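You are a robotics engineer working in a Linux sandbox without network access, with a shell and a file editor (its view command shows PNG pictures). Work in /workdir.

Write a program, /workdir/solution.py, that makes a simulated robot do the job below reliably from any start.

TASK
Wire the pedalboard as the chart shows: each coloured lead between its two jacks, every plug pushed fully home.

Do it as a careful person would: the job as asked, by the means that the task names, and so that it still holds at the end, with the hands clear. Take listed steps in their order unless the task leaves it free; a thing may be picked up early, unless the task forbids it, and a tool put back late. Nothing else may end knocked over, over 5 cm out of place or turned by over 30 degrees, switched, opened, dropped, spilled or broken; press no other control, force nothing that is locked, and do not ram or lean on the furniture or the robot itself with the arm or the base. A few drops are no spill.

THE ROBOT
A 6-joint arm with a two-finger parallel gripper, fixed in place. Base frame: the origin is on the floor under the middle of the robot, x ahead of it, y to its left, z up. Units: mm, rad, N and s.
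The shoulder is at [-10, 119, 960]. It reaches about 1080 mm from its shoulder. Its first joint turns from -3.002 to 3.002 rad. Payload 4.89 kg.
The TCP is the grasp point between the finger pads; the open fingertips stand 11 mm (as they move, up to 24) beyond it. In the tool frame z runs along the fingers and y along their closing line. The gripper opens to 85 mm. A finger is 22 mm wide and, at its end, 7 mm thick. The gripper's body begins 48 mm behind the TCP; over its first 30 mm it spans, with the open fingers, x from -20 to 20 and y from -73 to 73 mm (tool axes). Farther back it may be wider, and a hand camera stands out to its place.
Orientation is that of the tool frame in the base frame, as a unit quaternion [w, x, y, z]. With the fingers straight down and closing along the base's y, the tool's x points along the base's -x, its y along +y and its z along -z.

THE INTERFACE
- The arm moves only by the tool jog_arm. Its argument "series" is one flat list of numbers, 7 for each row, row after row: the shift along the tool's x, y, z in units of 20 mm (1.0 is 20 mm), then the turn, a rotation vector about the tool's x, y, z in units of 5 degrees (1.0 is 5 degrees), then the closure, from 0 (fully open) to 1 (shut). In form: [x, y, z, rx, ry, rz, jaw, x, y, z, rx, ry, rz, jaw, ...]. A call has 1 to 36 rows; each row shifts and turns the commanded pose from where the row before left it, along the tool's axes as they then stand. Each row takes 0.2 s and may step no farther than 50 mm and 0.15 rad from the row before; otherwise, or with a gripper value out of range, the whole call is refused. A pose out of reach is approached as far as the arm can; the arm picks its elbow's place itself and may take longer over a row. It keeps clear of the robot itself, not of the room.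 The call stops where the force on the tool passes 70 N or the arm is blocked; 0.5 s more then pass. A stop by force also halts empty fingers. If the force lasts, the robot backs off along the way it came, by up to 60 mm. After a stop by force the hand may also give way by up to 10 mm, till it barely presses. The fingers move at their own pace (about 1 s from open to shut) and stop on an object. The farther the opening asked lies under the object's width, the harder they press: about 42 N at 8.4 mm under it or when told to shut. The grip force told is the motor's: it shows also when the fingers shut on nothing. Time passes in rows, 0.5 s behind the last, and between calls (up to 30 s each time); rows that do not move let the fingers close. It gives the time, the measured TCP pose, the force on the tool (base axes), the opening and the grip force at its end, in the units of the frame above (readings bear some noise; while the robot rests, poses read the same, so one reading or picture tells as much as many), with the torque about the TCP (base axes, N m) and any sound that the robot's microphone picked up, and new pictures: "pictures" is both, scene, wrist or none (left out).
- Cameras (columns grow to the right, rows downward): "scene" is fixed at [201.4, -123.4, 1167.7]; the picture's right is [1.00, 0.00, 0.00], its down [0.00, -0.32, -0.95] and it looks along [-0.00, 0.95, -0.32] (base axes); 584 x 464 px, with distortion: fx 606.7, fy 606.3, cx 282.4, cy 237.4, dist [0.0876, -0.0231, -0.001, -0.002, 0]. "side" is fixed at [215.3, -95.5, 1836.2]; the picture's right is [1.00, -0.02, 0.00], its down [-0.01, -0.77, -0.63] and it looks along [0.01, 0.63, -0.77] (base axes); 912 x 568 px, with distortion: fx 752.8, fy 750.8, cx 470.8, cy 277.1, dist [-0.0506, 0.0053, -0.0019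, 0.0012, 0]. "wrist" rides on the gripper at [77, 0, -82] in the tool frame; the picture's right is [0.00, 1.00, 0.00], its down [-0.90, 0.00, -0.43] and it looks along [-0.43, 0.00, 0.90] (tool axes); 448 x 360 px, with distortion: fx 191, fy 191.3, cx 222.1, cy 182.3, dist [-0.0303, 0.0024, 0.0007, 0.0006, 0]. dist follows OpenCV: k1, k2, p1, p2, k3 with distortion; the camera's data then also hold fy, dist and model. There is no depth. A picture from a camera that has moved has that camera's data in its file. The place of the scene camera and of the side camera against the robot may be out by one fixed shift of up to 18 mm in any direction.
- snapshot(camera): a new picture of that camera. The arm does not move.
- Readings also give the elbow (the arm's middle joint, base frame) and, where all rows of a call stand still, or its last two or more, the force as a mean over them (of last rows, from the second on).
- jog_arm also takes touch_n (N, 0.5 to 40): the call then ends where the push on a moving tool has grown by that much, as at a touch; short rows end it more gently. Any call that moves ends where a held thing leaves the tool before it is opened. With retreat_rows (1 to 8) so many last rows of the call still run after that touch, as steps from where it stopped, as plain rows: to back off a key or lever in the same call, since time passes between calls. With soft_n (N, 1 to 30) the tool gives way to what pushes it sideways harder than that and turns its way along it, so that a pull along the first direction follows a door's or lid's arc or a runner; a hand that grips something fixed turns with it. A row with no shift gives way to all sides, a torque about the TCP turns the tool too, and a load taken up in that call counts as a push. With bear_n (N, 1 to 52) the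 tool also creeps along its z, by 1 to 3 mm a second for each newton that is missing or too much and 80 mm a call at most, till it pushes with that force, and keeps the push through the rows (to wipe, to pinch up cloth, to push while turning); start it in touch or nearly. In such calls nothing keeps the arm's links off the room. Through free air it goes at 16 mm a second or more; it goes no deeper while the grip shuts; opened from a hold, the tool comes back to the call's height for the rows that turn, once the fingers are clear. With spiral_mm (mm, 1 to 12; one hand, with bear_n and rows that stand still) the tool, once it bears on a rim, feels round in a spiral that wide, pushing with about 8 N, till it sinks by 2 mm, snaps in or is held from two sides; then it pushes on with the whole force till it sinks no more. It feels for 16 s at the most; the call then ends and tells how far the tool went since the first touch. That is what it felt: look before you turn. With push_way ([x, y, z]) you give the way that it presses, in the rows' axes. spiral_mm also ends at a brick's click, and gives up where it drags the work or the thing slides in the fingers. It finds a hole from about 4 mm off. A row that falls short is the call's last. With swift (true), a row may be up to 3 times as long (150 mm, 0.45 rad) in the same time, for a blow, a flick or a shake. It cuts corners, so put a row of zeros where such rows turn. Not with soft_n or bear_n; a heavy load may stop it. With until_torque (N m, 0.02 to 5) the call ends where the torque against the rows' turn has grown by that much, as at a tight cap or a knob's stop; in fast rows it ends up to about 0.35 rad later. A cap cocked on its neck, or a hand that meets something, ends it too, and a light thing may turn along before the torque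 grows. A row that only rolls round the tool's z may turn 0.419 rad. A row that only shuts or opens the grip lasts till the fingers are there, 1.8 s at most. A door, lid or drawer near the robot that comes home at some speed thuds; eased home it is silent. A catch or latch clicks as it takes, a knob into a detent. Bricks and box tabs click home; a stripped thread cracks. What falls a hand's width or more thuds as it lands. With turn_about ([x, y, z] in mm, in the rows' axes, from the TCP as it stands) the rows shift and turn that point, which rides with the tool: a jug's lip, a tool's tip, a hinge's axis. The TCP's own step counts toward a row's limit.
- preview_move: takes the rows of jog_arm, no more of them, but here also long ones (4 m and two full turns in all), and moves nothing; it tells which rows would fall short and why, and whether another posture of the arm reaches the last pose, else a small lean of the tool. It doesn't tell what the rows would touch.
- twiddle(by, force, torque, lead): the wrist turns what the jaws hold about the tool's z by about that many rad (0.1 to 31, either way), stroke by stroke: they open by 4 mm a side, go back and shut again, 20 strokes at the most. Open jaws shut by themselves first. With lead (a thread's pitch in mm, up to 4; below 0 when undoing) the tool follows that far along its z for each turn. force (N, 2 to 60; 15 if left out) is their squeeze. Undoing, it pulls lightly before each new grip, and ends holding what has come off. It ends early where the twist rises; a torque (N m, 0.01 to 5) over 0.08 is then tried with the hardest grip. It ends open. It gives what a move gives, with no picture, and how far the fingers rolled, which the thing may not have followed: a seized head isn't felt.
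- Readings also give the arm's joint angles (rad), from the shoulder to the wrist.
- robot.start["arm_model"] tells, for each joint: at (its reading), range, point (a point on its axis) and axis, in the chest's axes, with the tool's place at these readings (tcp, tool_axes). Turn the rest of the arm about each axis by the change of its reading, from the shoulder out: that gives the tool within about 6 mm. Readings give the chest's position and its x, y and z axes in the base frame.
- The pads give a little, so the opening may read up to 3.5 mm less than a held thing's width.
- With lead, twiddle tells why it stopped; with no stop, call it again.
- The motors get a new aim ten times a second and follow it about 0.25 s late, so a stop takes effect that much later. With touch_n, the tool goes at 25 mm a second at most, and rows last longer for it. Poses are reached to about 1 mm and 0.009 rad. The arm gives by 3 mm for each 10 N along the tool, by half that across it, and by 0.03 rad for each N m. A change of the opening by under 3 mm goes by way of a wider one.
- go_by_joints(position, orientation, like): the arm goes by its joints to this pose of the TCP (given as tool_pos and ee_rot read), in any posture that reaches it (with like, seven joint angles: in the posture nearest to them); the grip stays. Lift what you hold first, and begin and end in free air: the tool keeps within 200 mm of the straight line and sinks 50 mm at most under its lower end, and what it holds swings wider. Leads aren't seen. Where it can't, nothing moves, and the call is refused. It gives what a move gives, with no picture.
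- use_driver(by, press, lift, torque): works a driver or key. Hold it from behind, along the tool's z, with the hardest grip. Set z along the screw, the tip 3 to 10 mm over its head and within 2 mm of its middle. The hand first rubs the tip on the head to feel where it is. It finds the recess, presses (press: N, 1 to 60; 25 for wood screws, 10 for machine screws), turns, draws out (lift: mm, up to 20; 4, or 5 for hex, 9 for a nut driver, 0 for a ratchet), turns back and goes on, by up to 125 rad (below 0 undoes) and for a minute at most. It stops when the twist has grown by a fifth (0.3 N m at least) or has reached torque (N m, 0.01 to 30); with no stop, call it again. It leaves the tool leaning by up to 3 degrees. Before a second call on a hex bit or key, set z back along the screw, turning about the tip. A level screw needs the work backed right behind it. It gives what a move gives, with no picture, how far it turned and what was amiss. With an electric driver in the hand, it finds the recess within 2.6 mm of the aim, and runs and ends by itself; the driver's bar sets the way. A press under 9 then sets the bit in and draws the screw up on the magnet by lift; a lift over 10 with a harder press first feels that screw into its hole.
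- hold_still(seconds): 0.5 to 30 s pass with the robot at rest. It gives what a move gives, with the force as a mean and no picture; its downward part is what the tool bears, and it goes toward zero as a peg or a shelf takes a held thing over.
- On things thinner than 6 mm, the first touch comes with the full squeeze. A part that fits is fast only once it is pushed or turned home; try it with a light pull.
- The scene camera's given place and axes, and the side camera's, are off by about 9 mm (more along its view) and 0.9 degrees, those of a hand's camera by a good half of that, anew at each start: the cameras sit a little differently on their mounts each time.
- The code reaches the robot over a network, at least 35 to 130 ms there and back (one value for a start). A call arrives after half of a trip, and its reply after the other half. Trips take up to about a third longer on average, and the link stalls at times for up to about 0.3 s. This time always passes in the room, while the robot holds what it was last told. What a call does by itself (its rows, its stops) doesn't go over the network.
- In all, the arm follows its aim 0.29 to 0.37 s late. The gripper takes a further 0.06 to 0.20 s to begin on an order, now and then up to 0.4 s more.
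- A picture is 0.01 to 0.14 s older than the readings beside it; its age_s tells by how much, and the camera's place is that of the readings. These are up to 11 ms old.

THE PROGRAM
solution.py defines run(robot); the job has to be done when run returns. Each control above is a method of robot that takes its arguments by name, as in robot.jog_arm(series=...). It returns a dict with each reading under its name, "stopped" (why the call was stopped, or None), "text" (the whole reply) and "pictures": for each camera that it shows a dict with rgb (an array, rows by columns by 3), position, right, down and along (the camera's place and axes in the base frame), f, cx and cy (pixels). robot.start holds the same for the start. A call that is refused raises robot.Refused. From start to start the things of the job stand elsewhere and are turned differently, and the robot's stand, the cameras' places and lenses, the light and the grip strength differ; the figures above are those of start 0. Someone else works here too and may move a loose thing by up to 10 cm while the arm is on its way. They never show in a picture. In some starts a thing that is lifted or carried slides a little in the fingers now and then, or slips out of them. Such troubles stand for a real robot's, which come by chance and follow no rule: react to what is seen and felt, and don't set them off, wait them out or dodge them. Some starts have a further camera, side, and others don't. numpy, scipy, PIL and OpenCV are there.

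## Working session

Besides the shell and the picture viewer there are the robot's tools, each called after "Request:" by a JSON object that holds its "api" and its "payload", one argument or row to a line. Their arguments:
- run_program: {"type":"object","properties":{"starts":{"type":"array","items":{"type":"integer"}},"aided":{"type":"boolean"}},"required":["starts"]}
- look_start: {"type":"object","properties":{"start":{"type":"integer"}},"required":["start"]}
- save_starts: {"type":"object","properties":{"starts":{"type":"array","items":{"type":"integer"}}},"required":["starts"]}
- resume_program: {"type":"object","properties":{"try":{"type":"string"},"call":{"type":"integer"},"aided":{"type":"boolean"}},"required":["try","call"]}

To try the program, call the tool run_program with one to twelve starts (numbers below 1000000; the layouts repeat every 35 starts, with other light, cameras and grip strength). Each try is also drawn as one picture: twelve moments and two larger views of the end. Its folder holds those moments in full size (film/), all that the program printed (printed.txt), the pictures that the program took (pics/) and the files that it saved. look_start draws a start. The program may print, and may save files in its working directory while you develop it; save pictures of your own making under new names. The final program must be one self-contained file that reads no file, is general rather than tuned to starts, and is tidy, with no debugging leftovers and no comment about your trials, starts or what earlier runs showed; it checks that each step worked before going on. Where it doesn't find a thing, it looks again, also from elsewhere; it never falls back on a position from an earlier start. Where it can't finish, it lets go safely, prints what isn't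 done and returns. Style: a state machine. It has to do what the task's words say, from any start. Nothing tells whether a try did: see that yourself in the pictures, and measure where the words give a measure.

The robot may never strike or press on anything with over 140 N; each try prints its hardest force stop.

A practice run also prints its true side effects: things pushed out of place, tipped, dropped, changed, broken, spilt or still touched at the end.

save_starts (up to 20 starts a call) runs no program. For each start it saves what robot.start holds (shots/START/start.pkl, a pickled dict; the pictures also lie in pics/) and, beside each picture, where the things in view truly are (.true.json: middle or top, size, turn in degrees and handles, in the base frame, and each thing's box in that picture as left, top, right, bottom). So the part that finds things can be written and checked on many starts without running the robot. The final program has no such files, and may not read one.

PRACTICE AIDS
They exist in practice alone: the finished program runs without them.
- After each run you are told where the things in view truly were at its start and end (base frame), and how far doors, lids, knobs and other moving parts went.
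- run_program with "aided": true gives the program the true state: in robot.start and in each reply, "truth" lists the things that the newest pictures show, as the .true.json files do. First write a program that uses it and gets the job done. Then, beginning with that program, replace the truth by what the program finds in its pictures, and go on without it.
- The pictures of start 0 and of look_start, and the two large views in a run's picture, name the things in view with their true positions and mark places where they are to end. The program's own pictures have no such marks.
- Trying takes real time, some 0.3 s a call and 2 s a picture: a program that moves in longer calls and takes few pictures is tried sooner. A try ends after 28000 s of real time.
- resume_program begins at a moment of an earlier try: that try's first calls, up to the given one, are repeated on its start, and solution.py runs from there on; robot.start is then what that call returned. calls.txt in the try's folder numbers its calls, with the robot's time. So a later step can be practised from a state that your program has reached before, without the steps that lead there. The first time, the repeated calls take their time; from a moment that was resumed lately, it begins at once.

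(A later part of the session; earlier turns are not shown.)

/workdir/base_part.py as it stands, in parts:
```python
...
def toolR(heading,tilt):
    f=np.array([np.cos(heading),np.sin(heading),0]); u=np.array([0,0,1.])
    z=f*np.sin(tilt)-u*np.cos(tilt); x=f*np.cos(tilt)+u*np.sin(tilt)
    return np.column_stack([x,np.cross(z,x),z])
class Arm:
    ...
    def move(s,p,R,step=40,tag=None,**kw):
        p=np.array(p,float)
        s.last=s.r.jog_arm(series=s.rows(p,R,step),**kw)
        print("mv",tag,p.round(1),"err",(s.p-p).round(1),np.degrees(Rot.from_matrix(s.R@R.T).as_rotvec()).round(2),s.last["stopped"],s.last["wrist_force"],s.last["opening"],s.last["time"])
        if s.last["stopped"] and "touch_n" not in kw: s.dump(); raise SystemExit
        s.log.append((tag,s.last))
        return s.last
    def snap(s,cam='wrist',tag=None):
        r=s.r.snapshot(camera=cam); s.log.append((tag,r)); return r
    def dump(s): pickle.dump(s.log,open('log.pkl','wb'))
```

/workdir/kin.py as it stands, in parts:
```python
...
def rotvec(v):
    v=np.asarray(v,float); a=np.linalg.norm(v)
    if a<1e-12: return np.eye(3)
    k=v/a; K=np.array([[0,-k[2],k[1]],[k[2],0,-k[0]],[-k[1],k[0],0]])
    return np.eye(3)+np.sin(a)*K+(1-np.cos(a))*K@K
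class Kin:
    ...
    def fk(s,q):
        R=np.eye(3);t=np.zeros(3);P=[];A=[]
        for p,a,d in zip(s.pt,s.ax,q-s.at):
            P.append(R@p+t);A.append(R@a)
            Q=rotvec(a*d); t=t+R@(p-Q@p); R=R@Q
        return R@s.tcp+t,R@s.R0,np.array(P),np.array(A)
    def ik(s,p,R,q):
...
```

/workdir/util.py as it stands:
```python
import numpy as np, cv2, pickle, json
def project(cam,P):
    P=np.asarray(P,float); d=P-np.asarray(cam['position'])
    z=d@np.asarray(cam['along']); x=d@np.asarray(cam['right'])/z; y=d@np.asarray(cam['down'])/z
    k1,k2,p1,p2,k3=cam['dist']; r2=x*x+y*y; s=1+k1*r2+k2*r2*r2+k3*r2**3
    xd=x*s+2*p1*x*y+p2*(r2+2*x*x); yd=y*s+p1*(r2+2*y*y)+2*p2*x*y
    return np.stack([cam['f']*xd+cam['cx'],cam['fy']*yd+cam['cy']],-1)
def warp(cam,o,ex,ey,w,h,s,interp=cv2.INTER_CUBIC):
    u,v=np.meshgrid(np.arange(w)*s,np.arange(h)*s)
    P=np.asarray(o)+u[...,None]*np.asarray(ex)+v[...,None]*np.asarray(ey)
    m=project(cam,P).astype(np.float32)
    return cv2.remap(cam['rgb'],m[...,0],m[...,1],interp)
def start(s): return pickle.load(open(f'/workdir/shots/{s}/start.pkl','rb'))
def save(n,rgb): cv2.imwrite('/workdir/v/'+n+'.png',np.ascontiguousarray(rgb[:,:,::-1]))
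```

View /workdir/v/a.png

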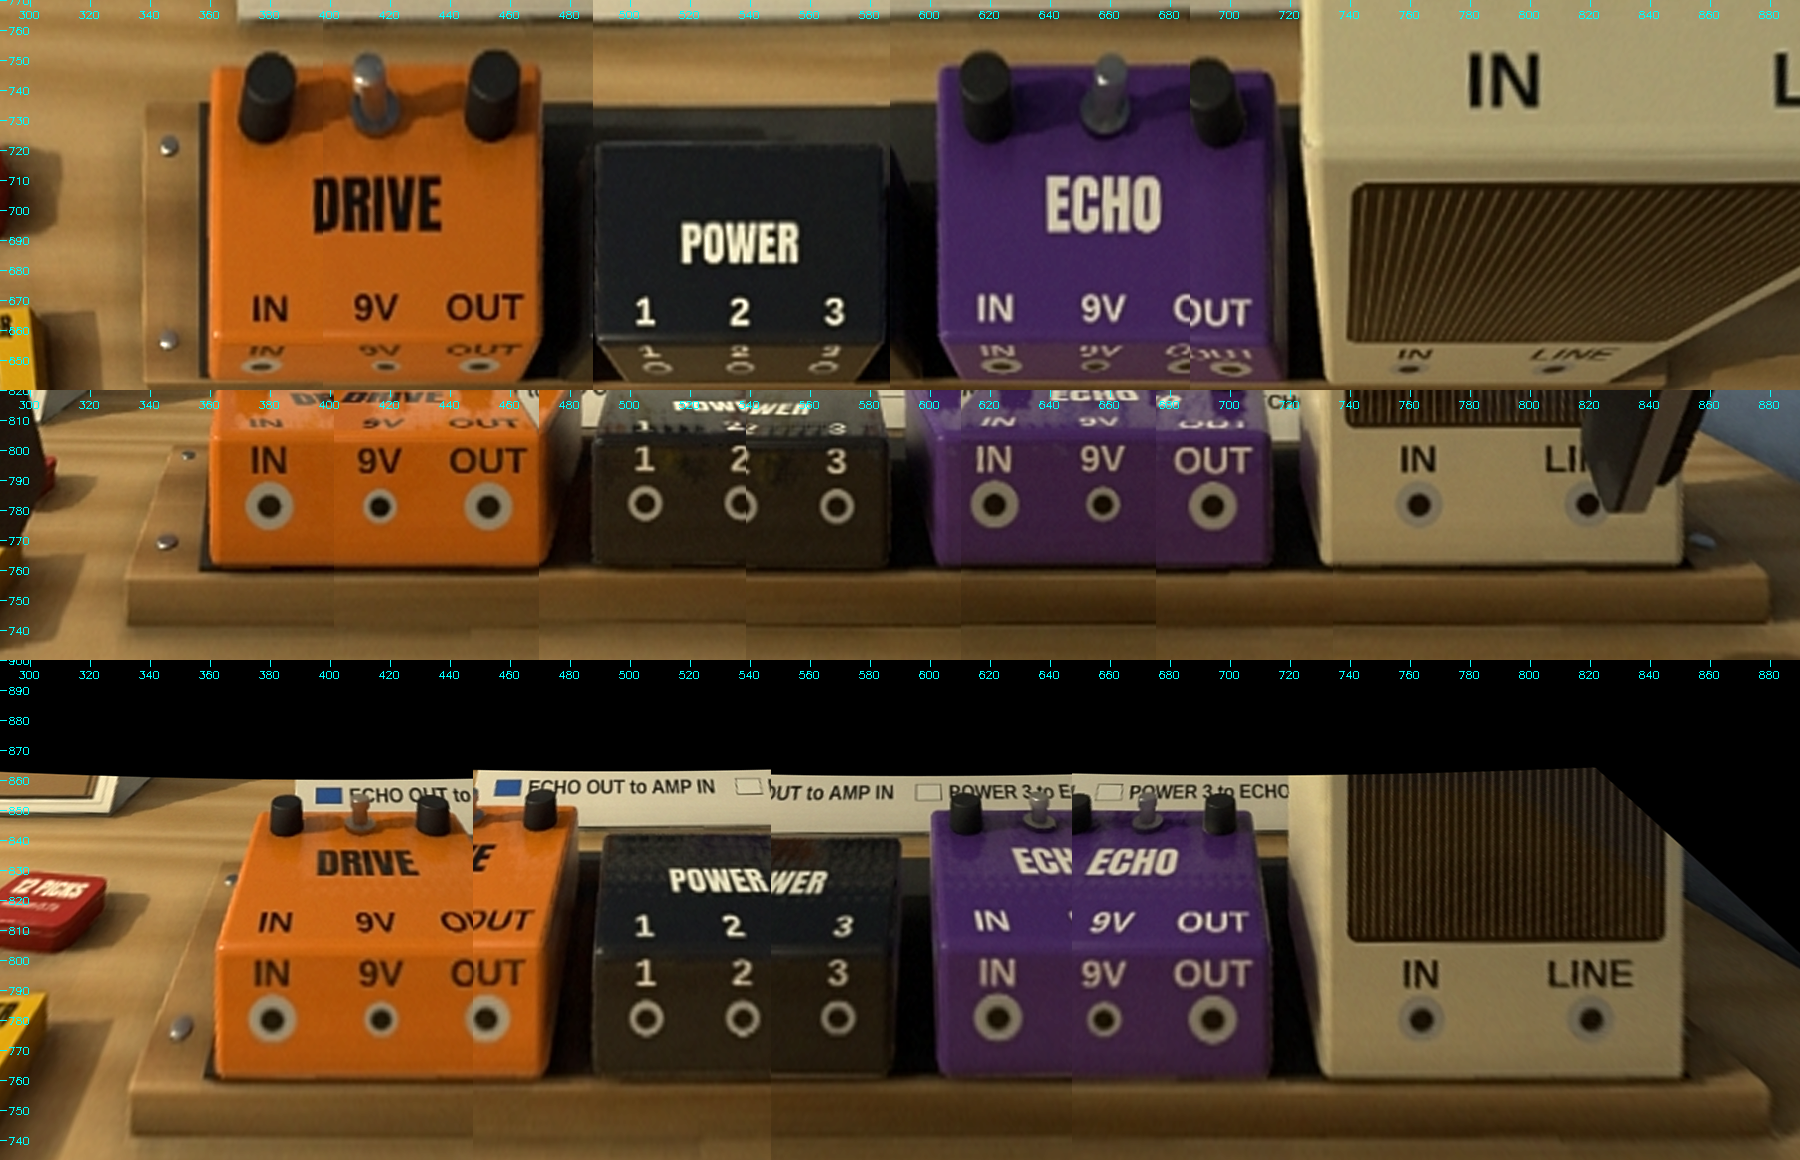

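```bash
cd /workdir; python3 -c "
from util import *
V=pickle.load(open('views.pkl','rb'))
rows=[]
for (c,yaw,vs) in [((406,559,747),19,(20,9,10)),((522,531,745.5),-7,(10,21,22)),((641,483,745.5),-23,(12,2,11))]:
  row=[]
  for v in vs:
    h=np.radians(yaw+90);f=np.array([np.cos(h),np.sin(h),0]);l=np.array([f[1],-f[0],0])
    im=warp(V[v],np.array(c)-50*f-15*l,f,l,500,150,0.2)
    im=np.ascontiguousarray(np.clip(im*1.5,0,255).astype(np.uint8))
    for k in range(-50,50,5): cv2.line(im,((k+50)*5,0),((k+50)*5,12 if k%10==0 else 6),(0,255,255))
    cv2.line(im,(250,0),(250,30),(255,255,0))
    row.append(im)
  rows.append(np.hstack(row))
save('a',np.vstack(rows))
"
```

```text
(no output)
```

View /workdir/v/a.png

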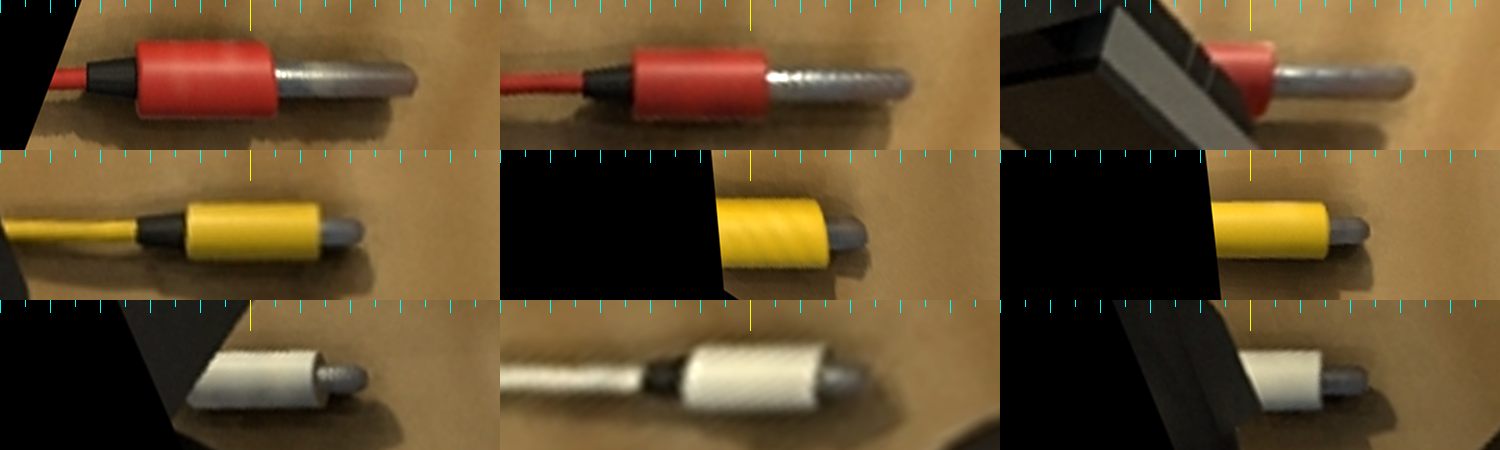

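```bash
cd /workdir; cat base_part.py > solution.py; cat >> solution.py <<'E'
def run(robot):
    a=Arm(robot); D=np.radians
    H=np.pi/2; th=D(38); up=np.array([0,0,1.])
    a.jaw=0.68
    a.move([450,500,950],toolR(H,th))
    def one(col,pick,jx,off=(0,0)):
        T=[t for t in a.snap('scene')['truth'] if t['name']==col+' plug']
        print(T)
        T=[t for t in T if t['centre'][2]<765]
        t=sorted(T,key=lambda t:t['centre'][0])[pick]
        patch=col in('red','blue'); r=7 if patch else 5.5; pin=30 if patch else 10
        h=D(t['yaw']+90); f=np.array([np.cos(h),np.sin(h),0])
        front=np.array(t['centre'])+f*(3 if patch else 13); front[2]=740
        R=toolR(h,th); corner=np.array([-11,0,24.])
        p=front-f*19.5-R@corner
        a.move(p+up*70,R,pictures='wrist',tag='above')
        a.move(p+up*8,R); a.move(p+up*8,R,pictures='wrist',tag='near')
        a.move(p-up*4,R,step=2,touch_n=3,tag='touch'); print(a.last['text'][:200])
        a.move(a.p+up*1.2,R)
        a.jaw=1; a.last=robot.jog_arm(series=[0,0,0,0,0,0,1]*2,pictures='wrist'); a.log.append(('shut',a.last))
        print('shut',a.last['opening'],a.last['grip_force'],a.last['wrist_force'],a.p-p)
        tip=R.T@(front+f*pin+up*r-a.p)
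        a.move(a.p+up*45,R,step=15,pictures='wrist',tag='lift')
        R=toolR(H,th); j=np.array([jx+off[0],656,780.3+off[1]]); g=np.array([0,1.,0])
        p=j-R@tip
        a.move(p-g*25+up*10,R,step=20)
        a.move(p-g*8,R); a.move(p-g*8,R,pictures='wrist',tag='pre')
        print(robot.hold_still(seconds=.5)['wrist_force'])
        for k in range(30):
            a.last=robot.jog_arm(series=list(R.T@g*.1)+[0,0,0,1]+[0,0,0,0,0,0,1]*2)
            print('  in',(a.p-p).round(1),a.last['wrist_force'],a.last['torque'],a.last['opening'],a.last['stopped'],[l for l in a.last['text'].split('\n') if 'sound' in l or 'hear' in l])
            if a.last['wrist_force'][1]<-30: break
        print([t for t in a.snap('wrist','in')['truth'] if t['name']==col+' plug'])
        a.last=robot.jog_arm(series=list(-R.T@g*.2)+[0,0,0,1]+[0,0,0,0,0,0,1]*2)
        print('  back',(a.p-p).round(1),a.last['wrist_force'])
        a.jaw=.72; a.last=robot.jog_arm(series=[0,0,0,0,0,0,a.jaw]*2)
        a.move(a.p+up*60-g*25,R,pictures='both',tag='done')
    one('yellow',0,416.3)
    one('yellow',0,505.3)
    one('blue',0,694.2)
    one('blue',0,763.3)
    a.dump()
E
```

```text
(no output)
```

Request:
{"api": "run_program", "payload": {
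  "starts": [5],
  "aided": true
}}

```text
start 5: the program ran to its end; ended at 190 s after 147 calls; force stops 0; side effects: none; picture: runs/005_start5/film.png
truly, at the start (base frame, mm): red patch lead middle [412.0, 457.0, 745.0]; red plug middle [349.0, 541.0, 747.0], turned 20.0 degrees; red plug middle [406.0, 559.0, 747.0], turned 19.0 degrees; blue patch lead middle [784.0, 413.0, 743.0]; blue plug middle [716.0, 492.0, 747.0], turned 24.0 degrees; blue plug middle [771.0, 516.0, 747.0], turned 24.0 degrees; yellow power lead middle [482.0, 445.0, 745.0]; yellow plug middle [470.0, 534.0, 745.0], turned -13.0 degrees; yellow plug middle [522.0, 531.0, 745.0], turned -7.0 degrees; white power lead middle [579.0, 413.0, 743.0]; white plug middle [586.0, 506.0, 745.0], turned -23.0 degrees; white plug middle [641.0, 483.0, 745.0], turned -23.0 degrees; brown mailer right front ear middle [108.0, 467.0, 741.0], turned to -0.0 degrees (shut 90.0, open 0.0); brown mailer right outer wall middle [123.0, 551.0, 741.0], turned to -0.0 degrees (shut 90.0, open 0.0); brown mailer right wall top middle [160.0, 551.0, 741.0], turned to -0.0 degrees (shut 90.0, open 0.0); brown mailer right inner wall middle [196.0, 551.0, 741.0], turned to -0.0 degrees (shut 90.0, open 0.0)
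truly, at the end (base frame, mm): red patch lead middle [410.0, 519.0, 747.0]; red plug middle [320.0, 553.0, 747.0], turned 44.0 degrees; red plug middle [352.0, 614.0, 747.0], turned 39.0 degrees; blue patch lead middle [722.0, 549.0, 767.0]; blue plug middle [693.0, 653.0, 782.0], turned 0.0 degrees; blue plug middle [763.0, 638.0, 782.0], turned 2.0 degrees; yellow power lead middle [459.0, 558.0, 764.0]; yellow plug middle [415.0, 643.0, 782.0], turned 1.0 degrees; yellow plug middle [504.0, 643.0, 782.0], turned 1.0 degrees; white power lead middle [579.0, 413.0, 743.0]; white plug middle [586.0, 506.0, 745.0], turned -23.0 degrees; white plug middle [641.0, 483.0, 746.0], turned -23.0 degrees; wiring chart middle [582.0, 930.0, 873.0], turned 1.0 degrees
truly, parts that move: brown mailer right front ear turns from 90 (shut) to 0 (open) degrees: -0 at the start, -0 to -0 on the way, -0 at the end; brown mailer right outer wall turns from 90 (shut) to 0 (open) degrees: -0 at the start, -0 to -0 on the way, -0 at the end; brown mailer right wall top turns from 90 (shut) to 0 (open) degrees: -0 at the start, -0 to -0 on the way, -0 at the end; brown mailer right inner wall turns from 90 (shut) to 0 (open) degrees: -0 at the start, -0 to -0 on the way, -0 at the end
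  0.2  0.5] [0.02 0.02 0.18] None [0.8, -0.2, -0.2] 14.3 149.2
mv pre [764.4 592.3 800.3] err [ 0.1 -0.5 -0.5] [-0.03  0.07  0.28] None [0.5, 0.2, -0.5] 14.3 150.0
[0.4, 0.4, -0.1]
  in [-0.2 -7.3 -0.5] [-0.2, 1.0, -0.2] [-0.02, -0.03, 0.02] 14.3 None []
  in [ 0.5 -5.  -0.3] [0.5, 0.3, 0.4] [-0.02, -0.02, 0.01] 14.3 None []
  in [ 0.5 -3.7 -0.5] [0.6, -1.0, -0.9] [0.0, -0.02, 0.02] 14.3 None []
  in [-0.2 -1.4 -0.6] [0.1, 0.8, 0.2] [0.02, 0.0, 0.02] 14.3 None []
  in [ 0.1  0.2 -0.7] [-0.8, -3.7, 0.6] [-0.1, -0.04, 0.03] 14.3 None []
  in [ 1.   0.6 -0.4] [-1.6, -7.4, -0.1] [-0.13, 0.01, 0.04] 14.3 None []
  in [ 1.5  0.8 -0.2] [-2.0, -11.0, 0.7] [-0.2, 0.04, 0.14] 14.3 None []
  in [ 1.5  0.9 -0.2] [-3.1, -15.8, 1.2] [-0.29, 0.02, 0.11] 14.3 None []
  in [ 1.8  0.9 -1. ] [-2.4, -19.6, 1.3] [-0.31, 0.05, 0.09] 14.3 None []
  in [ 2.3  1.2 -0.7] [-2.1, -23.5, -0.1] [-0.47, 0.06, 0.14] 14.3 None []
  in [2.2 3.2 0.5] [-2.9, -26.8, 0.4] [-0.5, 0.06, 0.2] 14.3 None []
  in [1.9 5.5 0.6] [-3.9, -23.1, 0.1] [-0.45, 0.1, 0.2] 14.3 None []
  in [2.1 6.9 1. ] [-4.2, -26.0, 1.7] [-0.47, 0.12, 0.27] 14.3 None []
  in [1.9 8.9 0.5] [-3.7, -24.9, 0.8] [-0.44, 0.13, 0.21] 14.3 None []
  in [ 1.9 12.   1. ] [-5.4, -23.5, 1.8] [-0.45, 0.1, 0.24] 14.3 None []
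  in [ 1.7 14.   0.5] [-5.3, -24.7, 0.4] [-0.47, 0.12, 0.24] 14.3 None []
  in [ 1.6 15.4 -0.4] [-5.9, -23.5, 0.8] [-0.44, 0.15, 0.23] 14.3 None []
  in [ 2.  18.2 -0.7] [-4.4, -24.9, -0.6] [-0.47, 0.09, 0.17] 14.3 None []
  in [-0.3 28.   0.1] [-5.3, -5.5, 0.8] [-0.13, 0.08, 0.1] 14.3 None []
  in [-0.5 28.1  0.1] [-4.6, -9.7, 2.5] [-0.13, 0.08, 0.04] 14.3 None []
  in [-0.5 29.6  0.4] [-6.6, -11.6, 0.4] [-0.26, 0.13, 0.14] 14.3 None []
  in [-0.8 32.   0.8] [-5.8, -10.3, -0.1] [-0.22, 0.09, 0.03] 14.3 None []
  in [-0.9 32.3  0.8] [-6.9, -14.8, 0.6] [-0.26, 0.11, 0.07] 14.3 None []
  in [-0.8 32.3  0.9] [-10.1, -22.3, 1.8] [-0.24, 0.16, 0.1] 14.3 None []
  in [-0.8 32.4  0.9] [-11.3, -26.7, 2.0] [-0.29, 0.13, 0.15] 14.3 None []
  in [-0.7 32.4  1. ] [-16.7, -33.2, 4.2] [-0.37, 0.12, 0.2] 14.3 None []
[{'name': 'blue plug', 'centre': [693.0, 653.0, 782.0], 'size': [14.0, 14.0, 66.0], 'yaw': 0.0, 'tilt': 90, 'foot_top_z': [775.0, 789.0]}, {'name': 'blue plug', 'centre': [763.0, 638.0, 781.0], 'size': [14.0, 14.0, 66.0], 'yaw': 4.0, 'tilt': 91, 'foot_top_z': [771.0, 792.0]}]
  back [-0.8 32.3  0.8] [-9.3, -19.5, 2.4]
mv done [763.5 607.6 861.2] err [-0.3  4.9 -0.8] [ 0.41 -0.62  0.05] None [-0.6, 0.3, 0.6] 23.6 189.5
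```

```bash
cd /workdir; grep -v "^\[{\|^ee_rot\|^tool_pos\|^torque\|^grip_f\|^wrist_f\|^opening\|^joint\|^time\|^mv None\|^mv above\|^mv near\|^elbow" runs/005_start5/printed.txt | cut -c1-150 | sed 's/ None \[\]//' | head -80;  python3 -c "
from util import *
L=pickle.load(open('runs/005_start5/log.pkl','rb'))
ims=[r['pictures']['wrist']['rgb'] for t,r in L if t in('near','pre','in','done')]
ims=ims[:4]+ims[12:]
save('a',np.vstack([np.hstack(ims[:4]),np.hstack(ims[4:])]))
"
```

```text
mv touch [467.2 521.7 761.7] err [1.4 0.9 3.8] [-0.11  0.17  0.08] stopped in row 7: the force on the tool changed by as much as was asked; the comman
shut 10.8 31.7 [-0.9, 0.4, -0.5] [1.13612826 0.98462112 0.81546568]
mv lift [468.3 522.7 811.5] err [ 0.3 -0.6 -0.3] [-0.08  0.19 -0.  ] None [0.1, -0.1, -0.3] 10.8 12.6
mv pre [417.2 613.6 801.3] err [-0.9  0.5 -0.3] [-0.21 -0.15 -0.05] None [-0.9, 0.0, -0.2] 10.8 16.1
[0.0, -0.2, 0.3]
  in [-0.8 -4.9 -0.3] [0.5, -0.6, -0.4] [0.03, 0.04, 0.04] 10.8
  in [-0.7 -3.  -0.1] [0.0, 0.9, -0.2] [-0.01, 0.02, -0.04] 10.8
  in [-0.7 -0.4 -0.3] [-0.9, -0.5, 0.3] [0.03, 0.05, -0.01] 10.8
  in [-0.5  0.9  0. ] [-0.2, -0.2, 0.0] [-0.01, -0.01, 0.0] 10.8
  in [-0.8  2.2  1.1] [0.3, -4.1, 0.6] [-0.07, 0.02, 0.0] 10.8
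  in [-1.4  4.6  1. ] [-2.8, -3.1, 0.0] [-0.01, 0.02, 0.11] 10.8
  in [-1.6  6.2  0.9] [-2.6, -7.0, 3.0] [-0.04, 0.04, 0.13] 10.8
  in [-1.5  7.8  1.1] [-3.3, -5.3, 0.9] [-0.09, 0.07, 0.09] 10.8
  in [-1.3  9.9  1.1] [-5.0, -5.2, 1.3] [-0.08, 0.09, 0.1] 10.8 None ['heard: snap']
  in [-1.4 10.4  1.1] [-4.5, -8.6, 2.0] [-0.13, 0.05, 0.1] 10.8
  in [-1.4 10.7  1.4] [-4.7, -14.8, 1.5] [-0.27, 0.05, 0.1] 10.8
  in [-1.5 10.9  1.5] [-5.6, -19.6, 1.4] [-0.43, 0.1, 0.07] 10.8
  in [-1.4 11.2  1.5] [-7.2, -27.0, 2.4] [-0.52, 0.17, 0.11] 10.8
  in [-1.4 11.2  1.6] [-7.7, -31.0, 3.9] [-0.53, 0.13, 0.08] 10.8
  back [-1.5 11.   1.4] [-5.0, -19.6, 3.1]
mv done [415.7 607.5 862.7] err [-0.3  3.6 -1.2] [ 1.   -0.54  0.07] None [0.1, -0.6, -0.1] 23.7 39.6
mv touch [539.7 561.5 761.7] err [-0.1  1.2  3.8] [-0.02  0.05 -0.03] stopped in row 7: the force on the tool changed by as much as was asked; the com
shut 10.7 31.6 [-0.3, -0.5, 0.3] [-0.32856711  1.31519508  1.11546568]
mv lift [539.4 562.8 811.8] err [-0.3 -0.4 -0.6] [-0.02  0.05 -0.03] None [1.1, 0.0, 0.1] 10.7 49.6
mv pre [504.2 613.2 801.6] err [ 0.  -0.8  0.8] [ 0.15 -0.21  0.1 ] None [0.3, -0.5, -0.4] 10.7 53.5
[-0.7, -0.1, -0.8]
  in [ 0.7 -6.4  0.6] [0.0, -1.2, -0.5] [0.0, -0.01, -0.04] 10.7
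  in [-0.3 -4.2  0.7] [-0.4, -0.5, -0.3] [-0.02, 0.02, -0.01] 10.7
  in [ 0.  -2.8  0.7] [0.3, -0.5, 1.3] [0.03, 0.02, 0.01] 10.7
  in [ 0.3 -0.9  0.2] [0.4, -0.1, -0.6] [-0.01, -0.03, -0.01] 10.7
  in [0.5 0.9 0.2] [-0.5, -2.9, 1.0] [-0.02, 0.02, 0.05] 10.7
  in [0.4 2.2 0.5] [-2.5, -2.1, 1.2] [-0.05, 0.08, 0.1] 10.7
  in [0.1 3.6 0.7] [-0.8, -4.1, 0.7] [0.0, 0.0, 0.06] 10.7
  in [0.4 4.8 0.3] [-4.4, -8.0, 2.4] [-0.08, 0.04, 0.16] 10.7
  in [0.3 7.  0.5] [-2.6, -6.3, 0.7] [-0.08, 0.04, 0.1] 10.7
  in [0.2 9.2 0.6] [-2.7, -6.8, 0.4] [-0.12, 0.06, 0.05] 10.7 None ['heard: snap']
  in [0.2 9.3 0.7] [-3.7, -12.6, 2.7] [-0.21, 0.08, 0.1] 10.7
  in [0.3 9.6 1. ] [-3.9, -20.1, 1.2] [-0.42, 0.06, 0.06] 10.7
  in [0.4 9.6 0.8] [-4.2, -23.6, 3.5] [-0.49, 0.07, 0.06] 10.7
  in [ 0.3 11.5  1. ] [-2.9, -24.4, 0.3] [-0.53, 0.09, 0.04] 10.7
  in [ 0.3 11.5  1.1] [-5.4, -29.1, 1.6] [-0.52, 0.05, 0.06] 10.7
  in [ 0.3 11.6  1.1] [-5.1, -35.2, 2.0] [-0.59, 0.02, 0.11] 10.7
  back [ 0.3 11.5  1. ] [-3.9, -24.8, 1.7]
mv done [504.5 607.6 862.7] err [-0.3  7.1  0. ] [ 1.07 -0.05 -0.1 ] None [-0.1, 0.5, 1.0] 23.7 79.9
mv touch [725.2 471.3 761.7] err [ 0.9 -0.6  4. ] [-0.11 -0.58  0.44] stopped in row 7: the force on the tool changed by as much as was asked; the com
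shut 13.9 31.4 [0.4, 0.2, -0.6] [ 0.10459676 -1.34678618  1.11546568]
mv lift [725.3 470.  811.8] err [ 0.5 -0.1 -2. ] [-0.08  0.22 -0.09] None [1.2, -0.2, -0.4] 13.9 91.4
mv pre [693.7 591.1 800.1] err [-0.4 -0.  -0.3] [0.05 0.05 0.1 ] None [-0.6, -0.1, -0.3] 13.9 95.1
[0.7, 0.1, -1.2]
  in [-0.3 -6.8  0.5] [0.2, -0.2, 0.6] [0.0, 0.02, 0.0] 13.9
  in [-0.6 -3.6  0.6] [0.2, -0.1, 0.8] [0.0, 0.0, 0.01] 13.9
  in [-0.6 -2.2  0.6] [-0.8, 0.2, 0.6] [-0.01, 0.0, -0.01] 13.9
  in [-0.4  1.   1.4] [0.0, 0.1, -0.5] [-0.03, 0.0, 0.02] 13.9
  in [-0.8  2.8  1.1] [0.5, -1.8, 0.9] [0.03, -0.01, -0.05] 13.9
  in [-0.8  5.6  1.5] [0.4, -0.4, 0.0] [0.02, -0.02, -0.03] 13.9
  in [-0.8  6.9  1.5] [0.2, -0.4, 0.3] [0.05, -0.01, -0.03] 13.9
  in [-0.5  8.4  1.5] [-0.8, -0.2, -0.6] [0.02, 0.02, 0.03] 13.9
  in [-0.5 10.6  1.8] [0.5, -0.8, -0.4] [-0.02, -0.01, -0.01] 13.9
  in [-0.5 11.3  1.7] [-0.3, -2.5, 0.3] [-0.02, 0.01, 0.02] 13.9
  in [-0.4 14.   1.6] [-0.6, -2.9, -0.3] [-0.05, -0.01, 0.03] 13.9
  in [-0.4 15.7  1.8] [-0.9, -3.9, -0.4] [-0.09, 0.04, 0.02] 13.9
  in [-0.6 17.8  1.7] [-0.4, -3.7, -0.9] [-0.08, -0.01, 0.05] 13.9
  in [-0.5 18.8  2. ] [-0.7, -6.6, -0.5] [-0.17, 0.01, 0.04] 13.9
  in [-0.3 20.   2. ] [-1.8, -9.3, -0.4] [-0.2, 0.02, 0.08] 13.9
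  in [-0.6 21.8  2. ] [0.5, -8.5, 1.3] [-0.15, 0.02, -0.01] 13.9
  in [-0.5 23.9  2. ] [0.5, -8.4, -1.4] [-0.2, -0.01, 0.02] 13.9
  in [-0.5 26.1  2. ] [-1.2, -8.4, 0.0] [-0.22, 0.0, 0.04] 13.9
  in [-0.8 28.1  2. ] [0.2, -9.2, -0.7] [-0.21, -0.01, 0.01] 13.9
  in [-0.5 29.6  1.8] [-1.5, -9.4, -0.1] [-0.19, 0.05, 0.06] 13.9 None ['heard: snap']
  in [-0.5 30.8  2.1] [-2.2, -12.9, 0.8] [-0.18, 0.05, 0.04] 13.9
  in [-0.5 30.9  2.1] [-3.9, -17.1, -0.2] [-0.28, 0.07, 0.06] 13.9
  in [-0.4 31.2  2.1] [-4.9, -23.1, 0.2] [-0.43, 0.16, 0.19] 13.9
  in [-0.3 33.2  2.1] [-4.8, -24.8, 0.4] [-0.5, 0.1, 0.09] 13.9
  in [-0.2 33.6  2.1] [-6.2, -28.7, 0.9] [-0.49, 0.17, 0.12] 13.9
  in [-0.2 33.6  2.2] [-9.8, -32.1, 0.2] [-0.51, 0.14, 0.19] 13.9
  back [-0.1 33.6  2.1] [-9.4, -23.5, 0.9]
mv done [693.5 607.6 862.2] err [-2.6  7.1 -0.6] [ 0.74 -0.69 -0.24] None [1.0, -0.8, -0.2] 23.4 134.4
mv touch [782.8 527.  761.7] err [-0.3 -0.3  3.8] [-0.11  0.31  0.18] stopped in row 6: the force on the tool changed by as much as was asked; the com
shut 14.3 31.4 [1.1, 0.3, 0.0] [ 0.47246538 -1.01971398  1.31546568]
mv lift [783.3 526.  812. ] err [1.  0.7 0.2] [-0.22  0.16  0.24] None [-0.3, 0.7, -1.1] 14.3 145.1
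```

View /workdir/v/a.png

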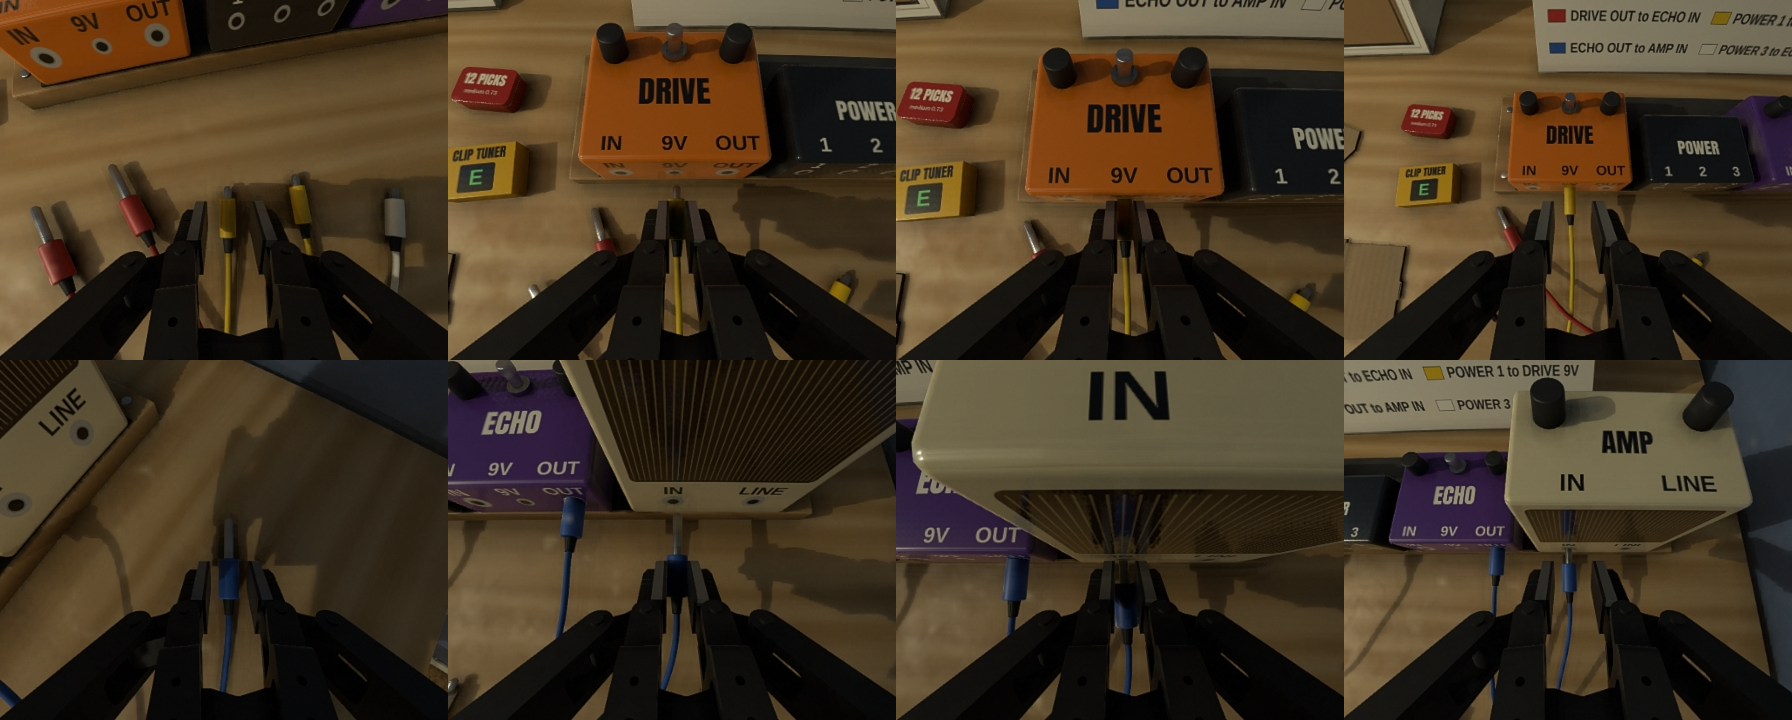

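```bash
cd /workdir; cat > rough.py <<'E'
from util import *
def rays(c,uv):
    K=np.array([[c['f'],0,c['cx']],[0,c['fy'],c['cy']],[0,0,1]])
    n=cv2.undistortPoints(np.float64(uv).reshape(-1,1,2),K,np.float64(c['dist'])).reshape(-1,2)
    return n[:,:1]*c['right']+n[:,1:]*c['down']+c['along']
def blob(m):
    m=cv2.morphologyEx(m.astype(np.uint8),cv2.MORPH_OPEN,np.ones((3,3)))
    m=cv2.morphologyEx(m,cv2.MORPH_CLOSE,np.ones((5,5)))
    n,lab,st,ce=cv2.connectedComponentsWithStats(m)
    if n<2: return None
    k=1+np.argmax(st[1:,4]); ys,xs=np.nonzero(lab==k)
    M=cv2.moments(cv2.convexHull(np.c_[xs,ys])); return np.array([M['m10'],M['m01']])/M['m00'],M['m00']
def rough(c):
    h,s,v=cv2.split(cv2.cvtColor(cv2.GaussianBlur(c['rgb'],(0,0),1),cv2.COLOR_RGB2HSV))
    o=blob((h>=7)&(h<=16)&(s>195)&(v>60)); p=blob((h>=125)&(h<=162)&(s>90)&(v>25))
    if o is None or p is None: return None
    d=rays(c,[o[0],p[0]]); d/=-d[:,2:]
    drop=242/np.linalg.norm(d[0]-d[1]); z=c['position'][2]-drop
    P=c['position']+d*(c['position'][2]-784)
    return P,z,o[1],p[1]
if __name__=='__main__':
  out={}
  for s in range(35):
    st=start(s); line=f'{s:2d}'
    for cam in ('side','scene'):
        r=rough(st['pictures'][cam])
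        if r is None: line+=' none';continue
        P,z,a,b=r; u=P[1]-P[0]; yaw=np.degrees(np.arctan2(u[1],u[0]))
        line+=f' | {P.mean(0)[:2].round()} {yaw:5.1f} z{z:.0f} {a:.0f} {b:.0f}'
    out[s]=(P.mean(0),yaw); print(line)
  pickle.dump(out,open('rough.pkl','wb'))
E
python3 rough.py
```

```text
 0 | [ 54. 782.]  47.6 z790 4104 2619 | [ 52. 807.]  48.3 z792 4772 1672
 1 | [505. 562.]   2.1 z809 2567 1428 | [485. 550.]   1.7 z804 5154 2501
 2 | [454. 600.]   1.8 z762 2404 1422 | [484. 608.]   1.2 z787 4042 2001
 3 | [577. 660.]   2.2 z803 3504 2919 | [588. 679.]   3.4 z825 5378 1734
 4 | [ 37. 800.]  46.5 z799 3748 2880 | [ 42. 795.]  47.4 z784 4846 3338
 5 | [527. 711.]   1.7 z784 8036 3616 | [478. 731.]   1.5 z823 1954 2046
 6 | [ 75. 810.]  47.9 z762 2247 761 | [100. 821.]  46.0 z834 4311 1621
 7 | [476. 655.]   2.6 z802 2442 1528 | [462. 649.]   1.7 z782 4530 2780
 8 | [592. 654.]   0.4 z798 6202 3264 | [619. 685.]   3.1 z852 2891 1458
 9 | [ 19. 802.]  48.6 z800 2222 806 | [ -6. 800.]  47.1 z811 5303 2586
10 | [560. 704.]   1.8 z813 2444 1472 | [512. 683.]   1.5 z800 4672 1632
11 | [520. 691.]   0.8 z816 4596 4208 | [533. 694.]   1.6 z784 4844 2318
12 | [ 24. 781.]  47.2 z760 5106 1949 | [ 57. 769.]  45.5 z778 5110 2118
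13 | [480. 636.]   1.1 z797 3328 3076 | [471. 631.]   1.4 z782 5622 2886
14 | [ 54. 842.]  47.0 z781 6614 4116 | [ 46. 834.]  46.6 z794 1746 1978
15 | [604. 676.]   2.5 z827 4334 2243 | [603. 672.]   1.1 z795 3028 1575
16 | [118. 797.]  47.5 z698 1720 1050 | [101. 827.]  46.7 z797 4992 2581
17 | [ 84. 772.]  48.2 z787 2038 1218 | [ 69. 725.]  46.4 z778 2491 1140
18 | [-14. 763.]  47.7 z777 2414 1082 | [-12. 758.]  46.8 z779 4686 1600
19 | [ 876. 1157.]  57.2 z1211 3890 454 | [580. 606.]   0.1 z780 5200 2675
20 | [518. 616.]   2.4 z737 4763 1228 | [519. 602.]   0.3 z782 4780 2102
21 | [541. 662.]   2.1 z796 2150 982 | [581. 674.]   3.1 z813 4703 2152
22 | [ 11. 727.]  46.5 z806 2283 1458 | [ 37. 730.]  48.7 z807 4928 1754
23 | [ 80. 847.]  49.8 z794 1456 914 | [ 59. 831.]  46.4 z795 3192 1714
24 | [580. 642.]   2.0 z771 8882 3820 | [578. 617.]   1.7 z787 3756 1753
25 | [-35. 756.]  47.1 z787 2416 1338 | [-38. 761.]  46.5 z777 4717 2566
26 | [546. 600.]   1.6 z791 2787 2669 | [561. 616.]  -0.8 z825 5098 1202
27 | [-17. 847.]  47.7 z797 2106 1230 | [  8. 813.]  46.0 z773 3622 1848
28 | [495. 714.]   0.6 z789 5366 4064 | [471. 717.]   3.4 z768 5022 1273
29 | [ 39. 853.]  46.5 z798 1836 995 | [ 38. 816.]  47.5 z801 5395 2508
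30 | [114. 795.]  52.8 z718 903 1204 | [102. 782.]  46.8 z797 5510 2369
31 | [  1. 708.]  46.4 z815 2615 1616 | [-13. 685.]  46.1 z782 5110 2768
32 | [ 51. 851.]  46.0 z799 4302 2577 | [ 57. 849.]  45.7 z780 4072 2391
33 | [551. 724.]   1.4 z804 3984 3352 | [548. 726.]   0.6 z807 5412 2817
34 | [496. 696.]   2.7 z772 1374 598 | [530. 735.]   2.3 z807 4586 2041
```

```bash
cd /workdir; cat > feas.py <<'E'
from util import *
from kin import *
from base_part import toolR
k=Kin(start(5)); D=np.radians
def ok(pt,h,th,ro=0,flip=False):
    f=np.array([np.cos(h),np.sin(h),0])
    R=rotvec(f*ro)@toolR(h,th)
    if flip: R=R@np.diag([-1,-1,1.])
    p=np.array(pt)-R@[0,0,20]
    az=np.arctan2(p[1],p[0]-60)
    q=k.ik(p,R,[az-.15,.8,1.4,2.6,1.2,az+np.pi-h-(np.pi if flip else 0)])
    if q is None: return '.',q
    if q[2]<.25: return 'e',q
    if abs(q[5])>3.0: return 'j',q
    if k.fk(q)[2][3][2]<820: return 'w',q
    return '#',q
for nm,b in (('far',(610,640)),('far2',(555,690)),('near',(490,515)),('left',(470,680))):
    print(nm,'insert th=15,20,..50 for roll 0 / 15')
    for u in (-121,-32,85,157,226):
        print('  ',u,*[''.join(ok([b[0]+u,b[1]-17,782],D(90),D(t),D(r))[0] for t in range(15,55,5)) for r in (0,-15,15)])
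    print(' grasp, heading 0..180 by 15; th=10,25,38,48')
    for u,v in ((-190,-110),(-60,-100),(80,-60),(180,-60),(250,-60),(290,-130)):
        print('  ',(u,v),*[''.join(ok([b[0]+u,b[1]+v,746],D(h),D(t))[0] for h in range(0,181,15)) for t in (10,25,38,48)])
E
python3 feas.py
```

```text
far insert th=15,20,..50 for roll 0 / 15
   -121 ######## ######## ########
   -32 ######## ######## ########
   85 ######## ######## ########
   157 ######## ######## ..e#####
   226 ...e#### ######## .......e
 grasp, heading 0..180 by 15; th=10,25,38,48
   (-190, -110) jjjj######### jjjj######### jjjj######### jjjj#########
   (-60, -100) jjj########## jjj########## jjjj######### jjjj#########
   (80, -60) jjj########## jjj########.. jjj#######... jjj#######...
   (180, -60) jjj#####..... jjj#####e.... jjj#####e.... jjj#####e....
   (250, -60) ............. jjj###....... jjj####...... jjj####......
   (290, -130) ............. jjj###....... jjj####...... jjj####......
far2 insert th=15,20,..50 for roll 0 / 15
   -121 ######## ######## ########
   -32 ######## ######## ########
   85 ######## ######## ########
   157 ######## ######## .e######
   226 ..###### ######## .....e##
 grasp, heading 0..180 by 15; th=10,25,38,48
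   (-190, -110) jjjj######### jjjj######### jjjj######### jjjj#########
   (-60, -100) jjjj######### jjjj######### jjjj######### jjjj#########
   (80, -60) jjjj######### jjjj########. jjjj#######.. jjjj######...
   (180, -60) jjj######.... jjj######.... jjj######.... jjj######....
   (250, -60) ............. jjj####...... jjj#####..... jjj#####.....
   (290, -130) .eeee........ jjj####...... jjj#####..... jjj#####.....
near insert th=15,20,..50 for roll 0 / 15
   -121 ######## ######## ########
   -32 ######## ######## ########
   85 ######## ######## ########
   157 ######## ######## ########
   226 ######## ######## ########
 grasp, heading 0..180 by 15; th=10,25,38,48
   (-190, -110) jjjj######### jjjj######### jjjj######### jjjj#########
   (-60, -100) jjj########## jjj########## jjj########## jjj##########
   (80, -60) jjj########## jjj########## jjj########## jjj##########
   (180, -60) jjj########## jjj########## jjj########## jjj########e.
   (250, -60) jjj########## jjj#########e jjj########.. jjj#######...
   (290, -130) jj########### jj##########. jj########... jj########...
left insert th=15,20,..50 for roll 0 / 15
   -121 ######## ######## ########
   -32 ######## ######## ########
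   85 ######## ######## ########
   157 ######## ######## ########
   226 ######## ######## e#######
 grasp, heading 0..180 by 15; th=10,25,38,48
   (-190, -110) jjjjj######## jjjjj######## jjjjj######## jjjjj########
   (-60, -100) jjjj######### jjjj######### jjjj######### jjjj#########
   (80, -60) jjjj######### jjjj######### jjjj######### jjjj########.
   (180, -60) jjjj######### jjjj#######e. jjjj#######.. jjjj######...
   (250, -60) jjj#######e.. jjj#######... jjj######.... jjj######....
   (290, -130) jjj########e. jjj#######... jjj######.... jjj######....
```

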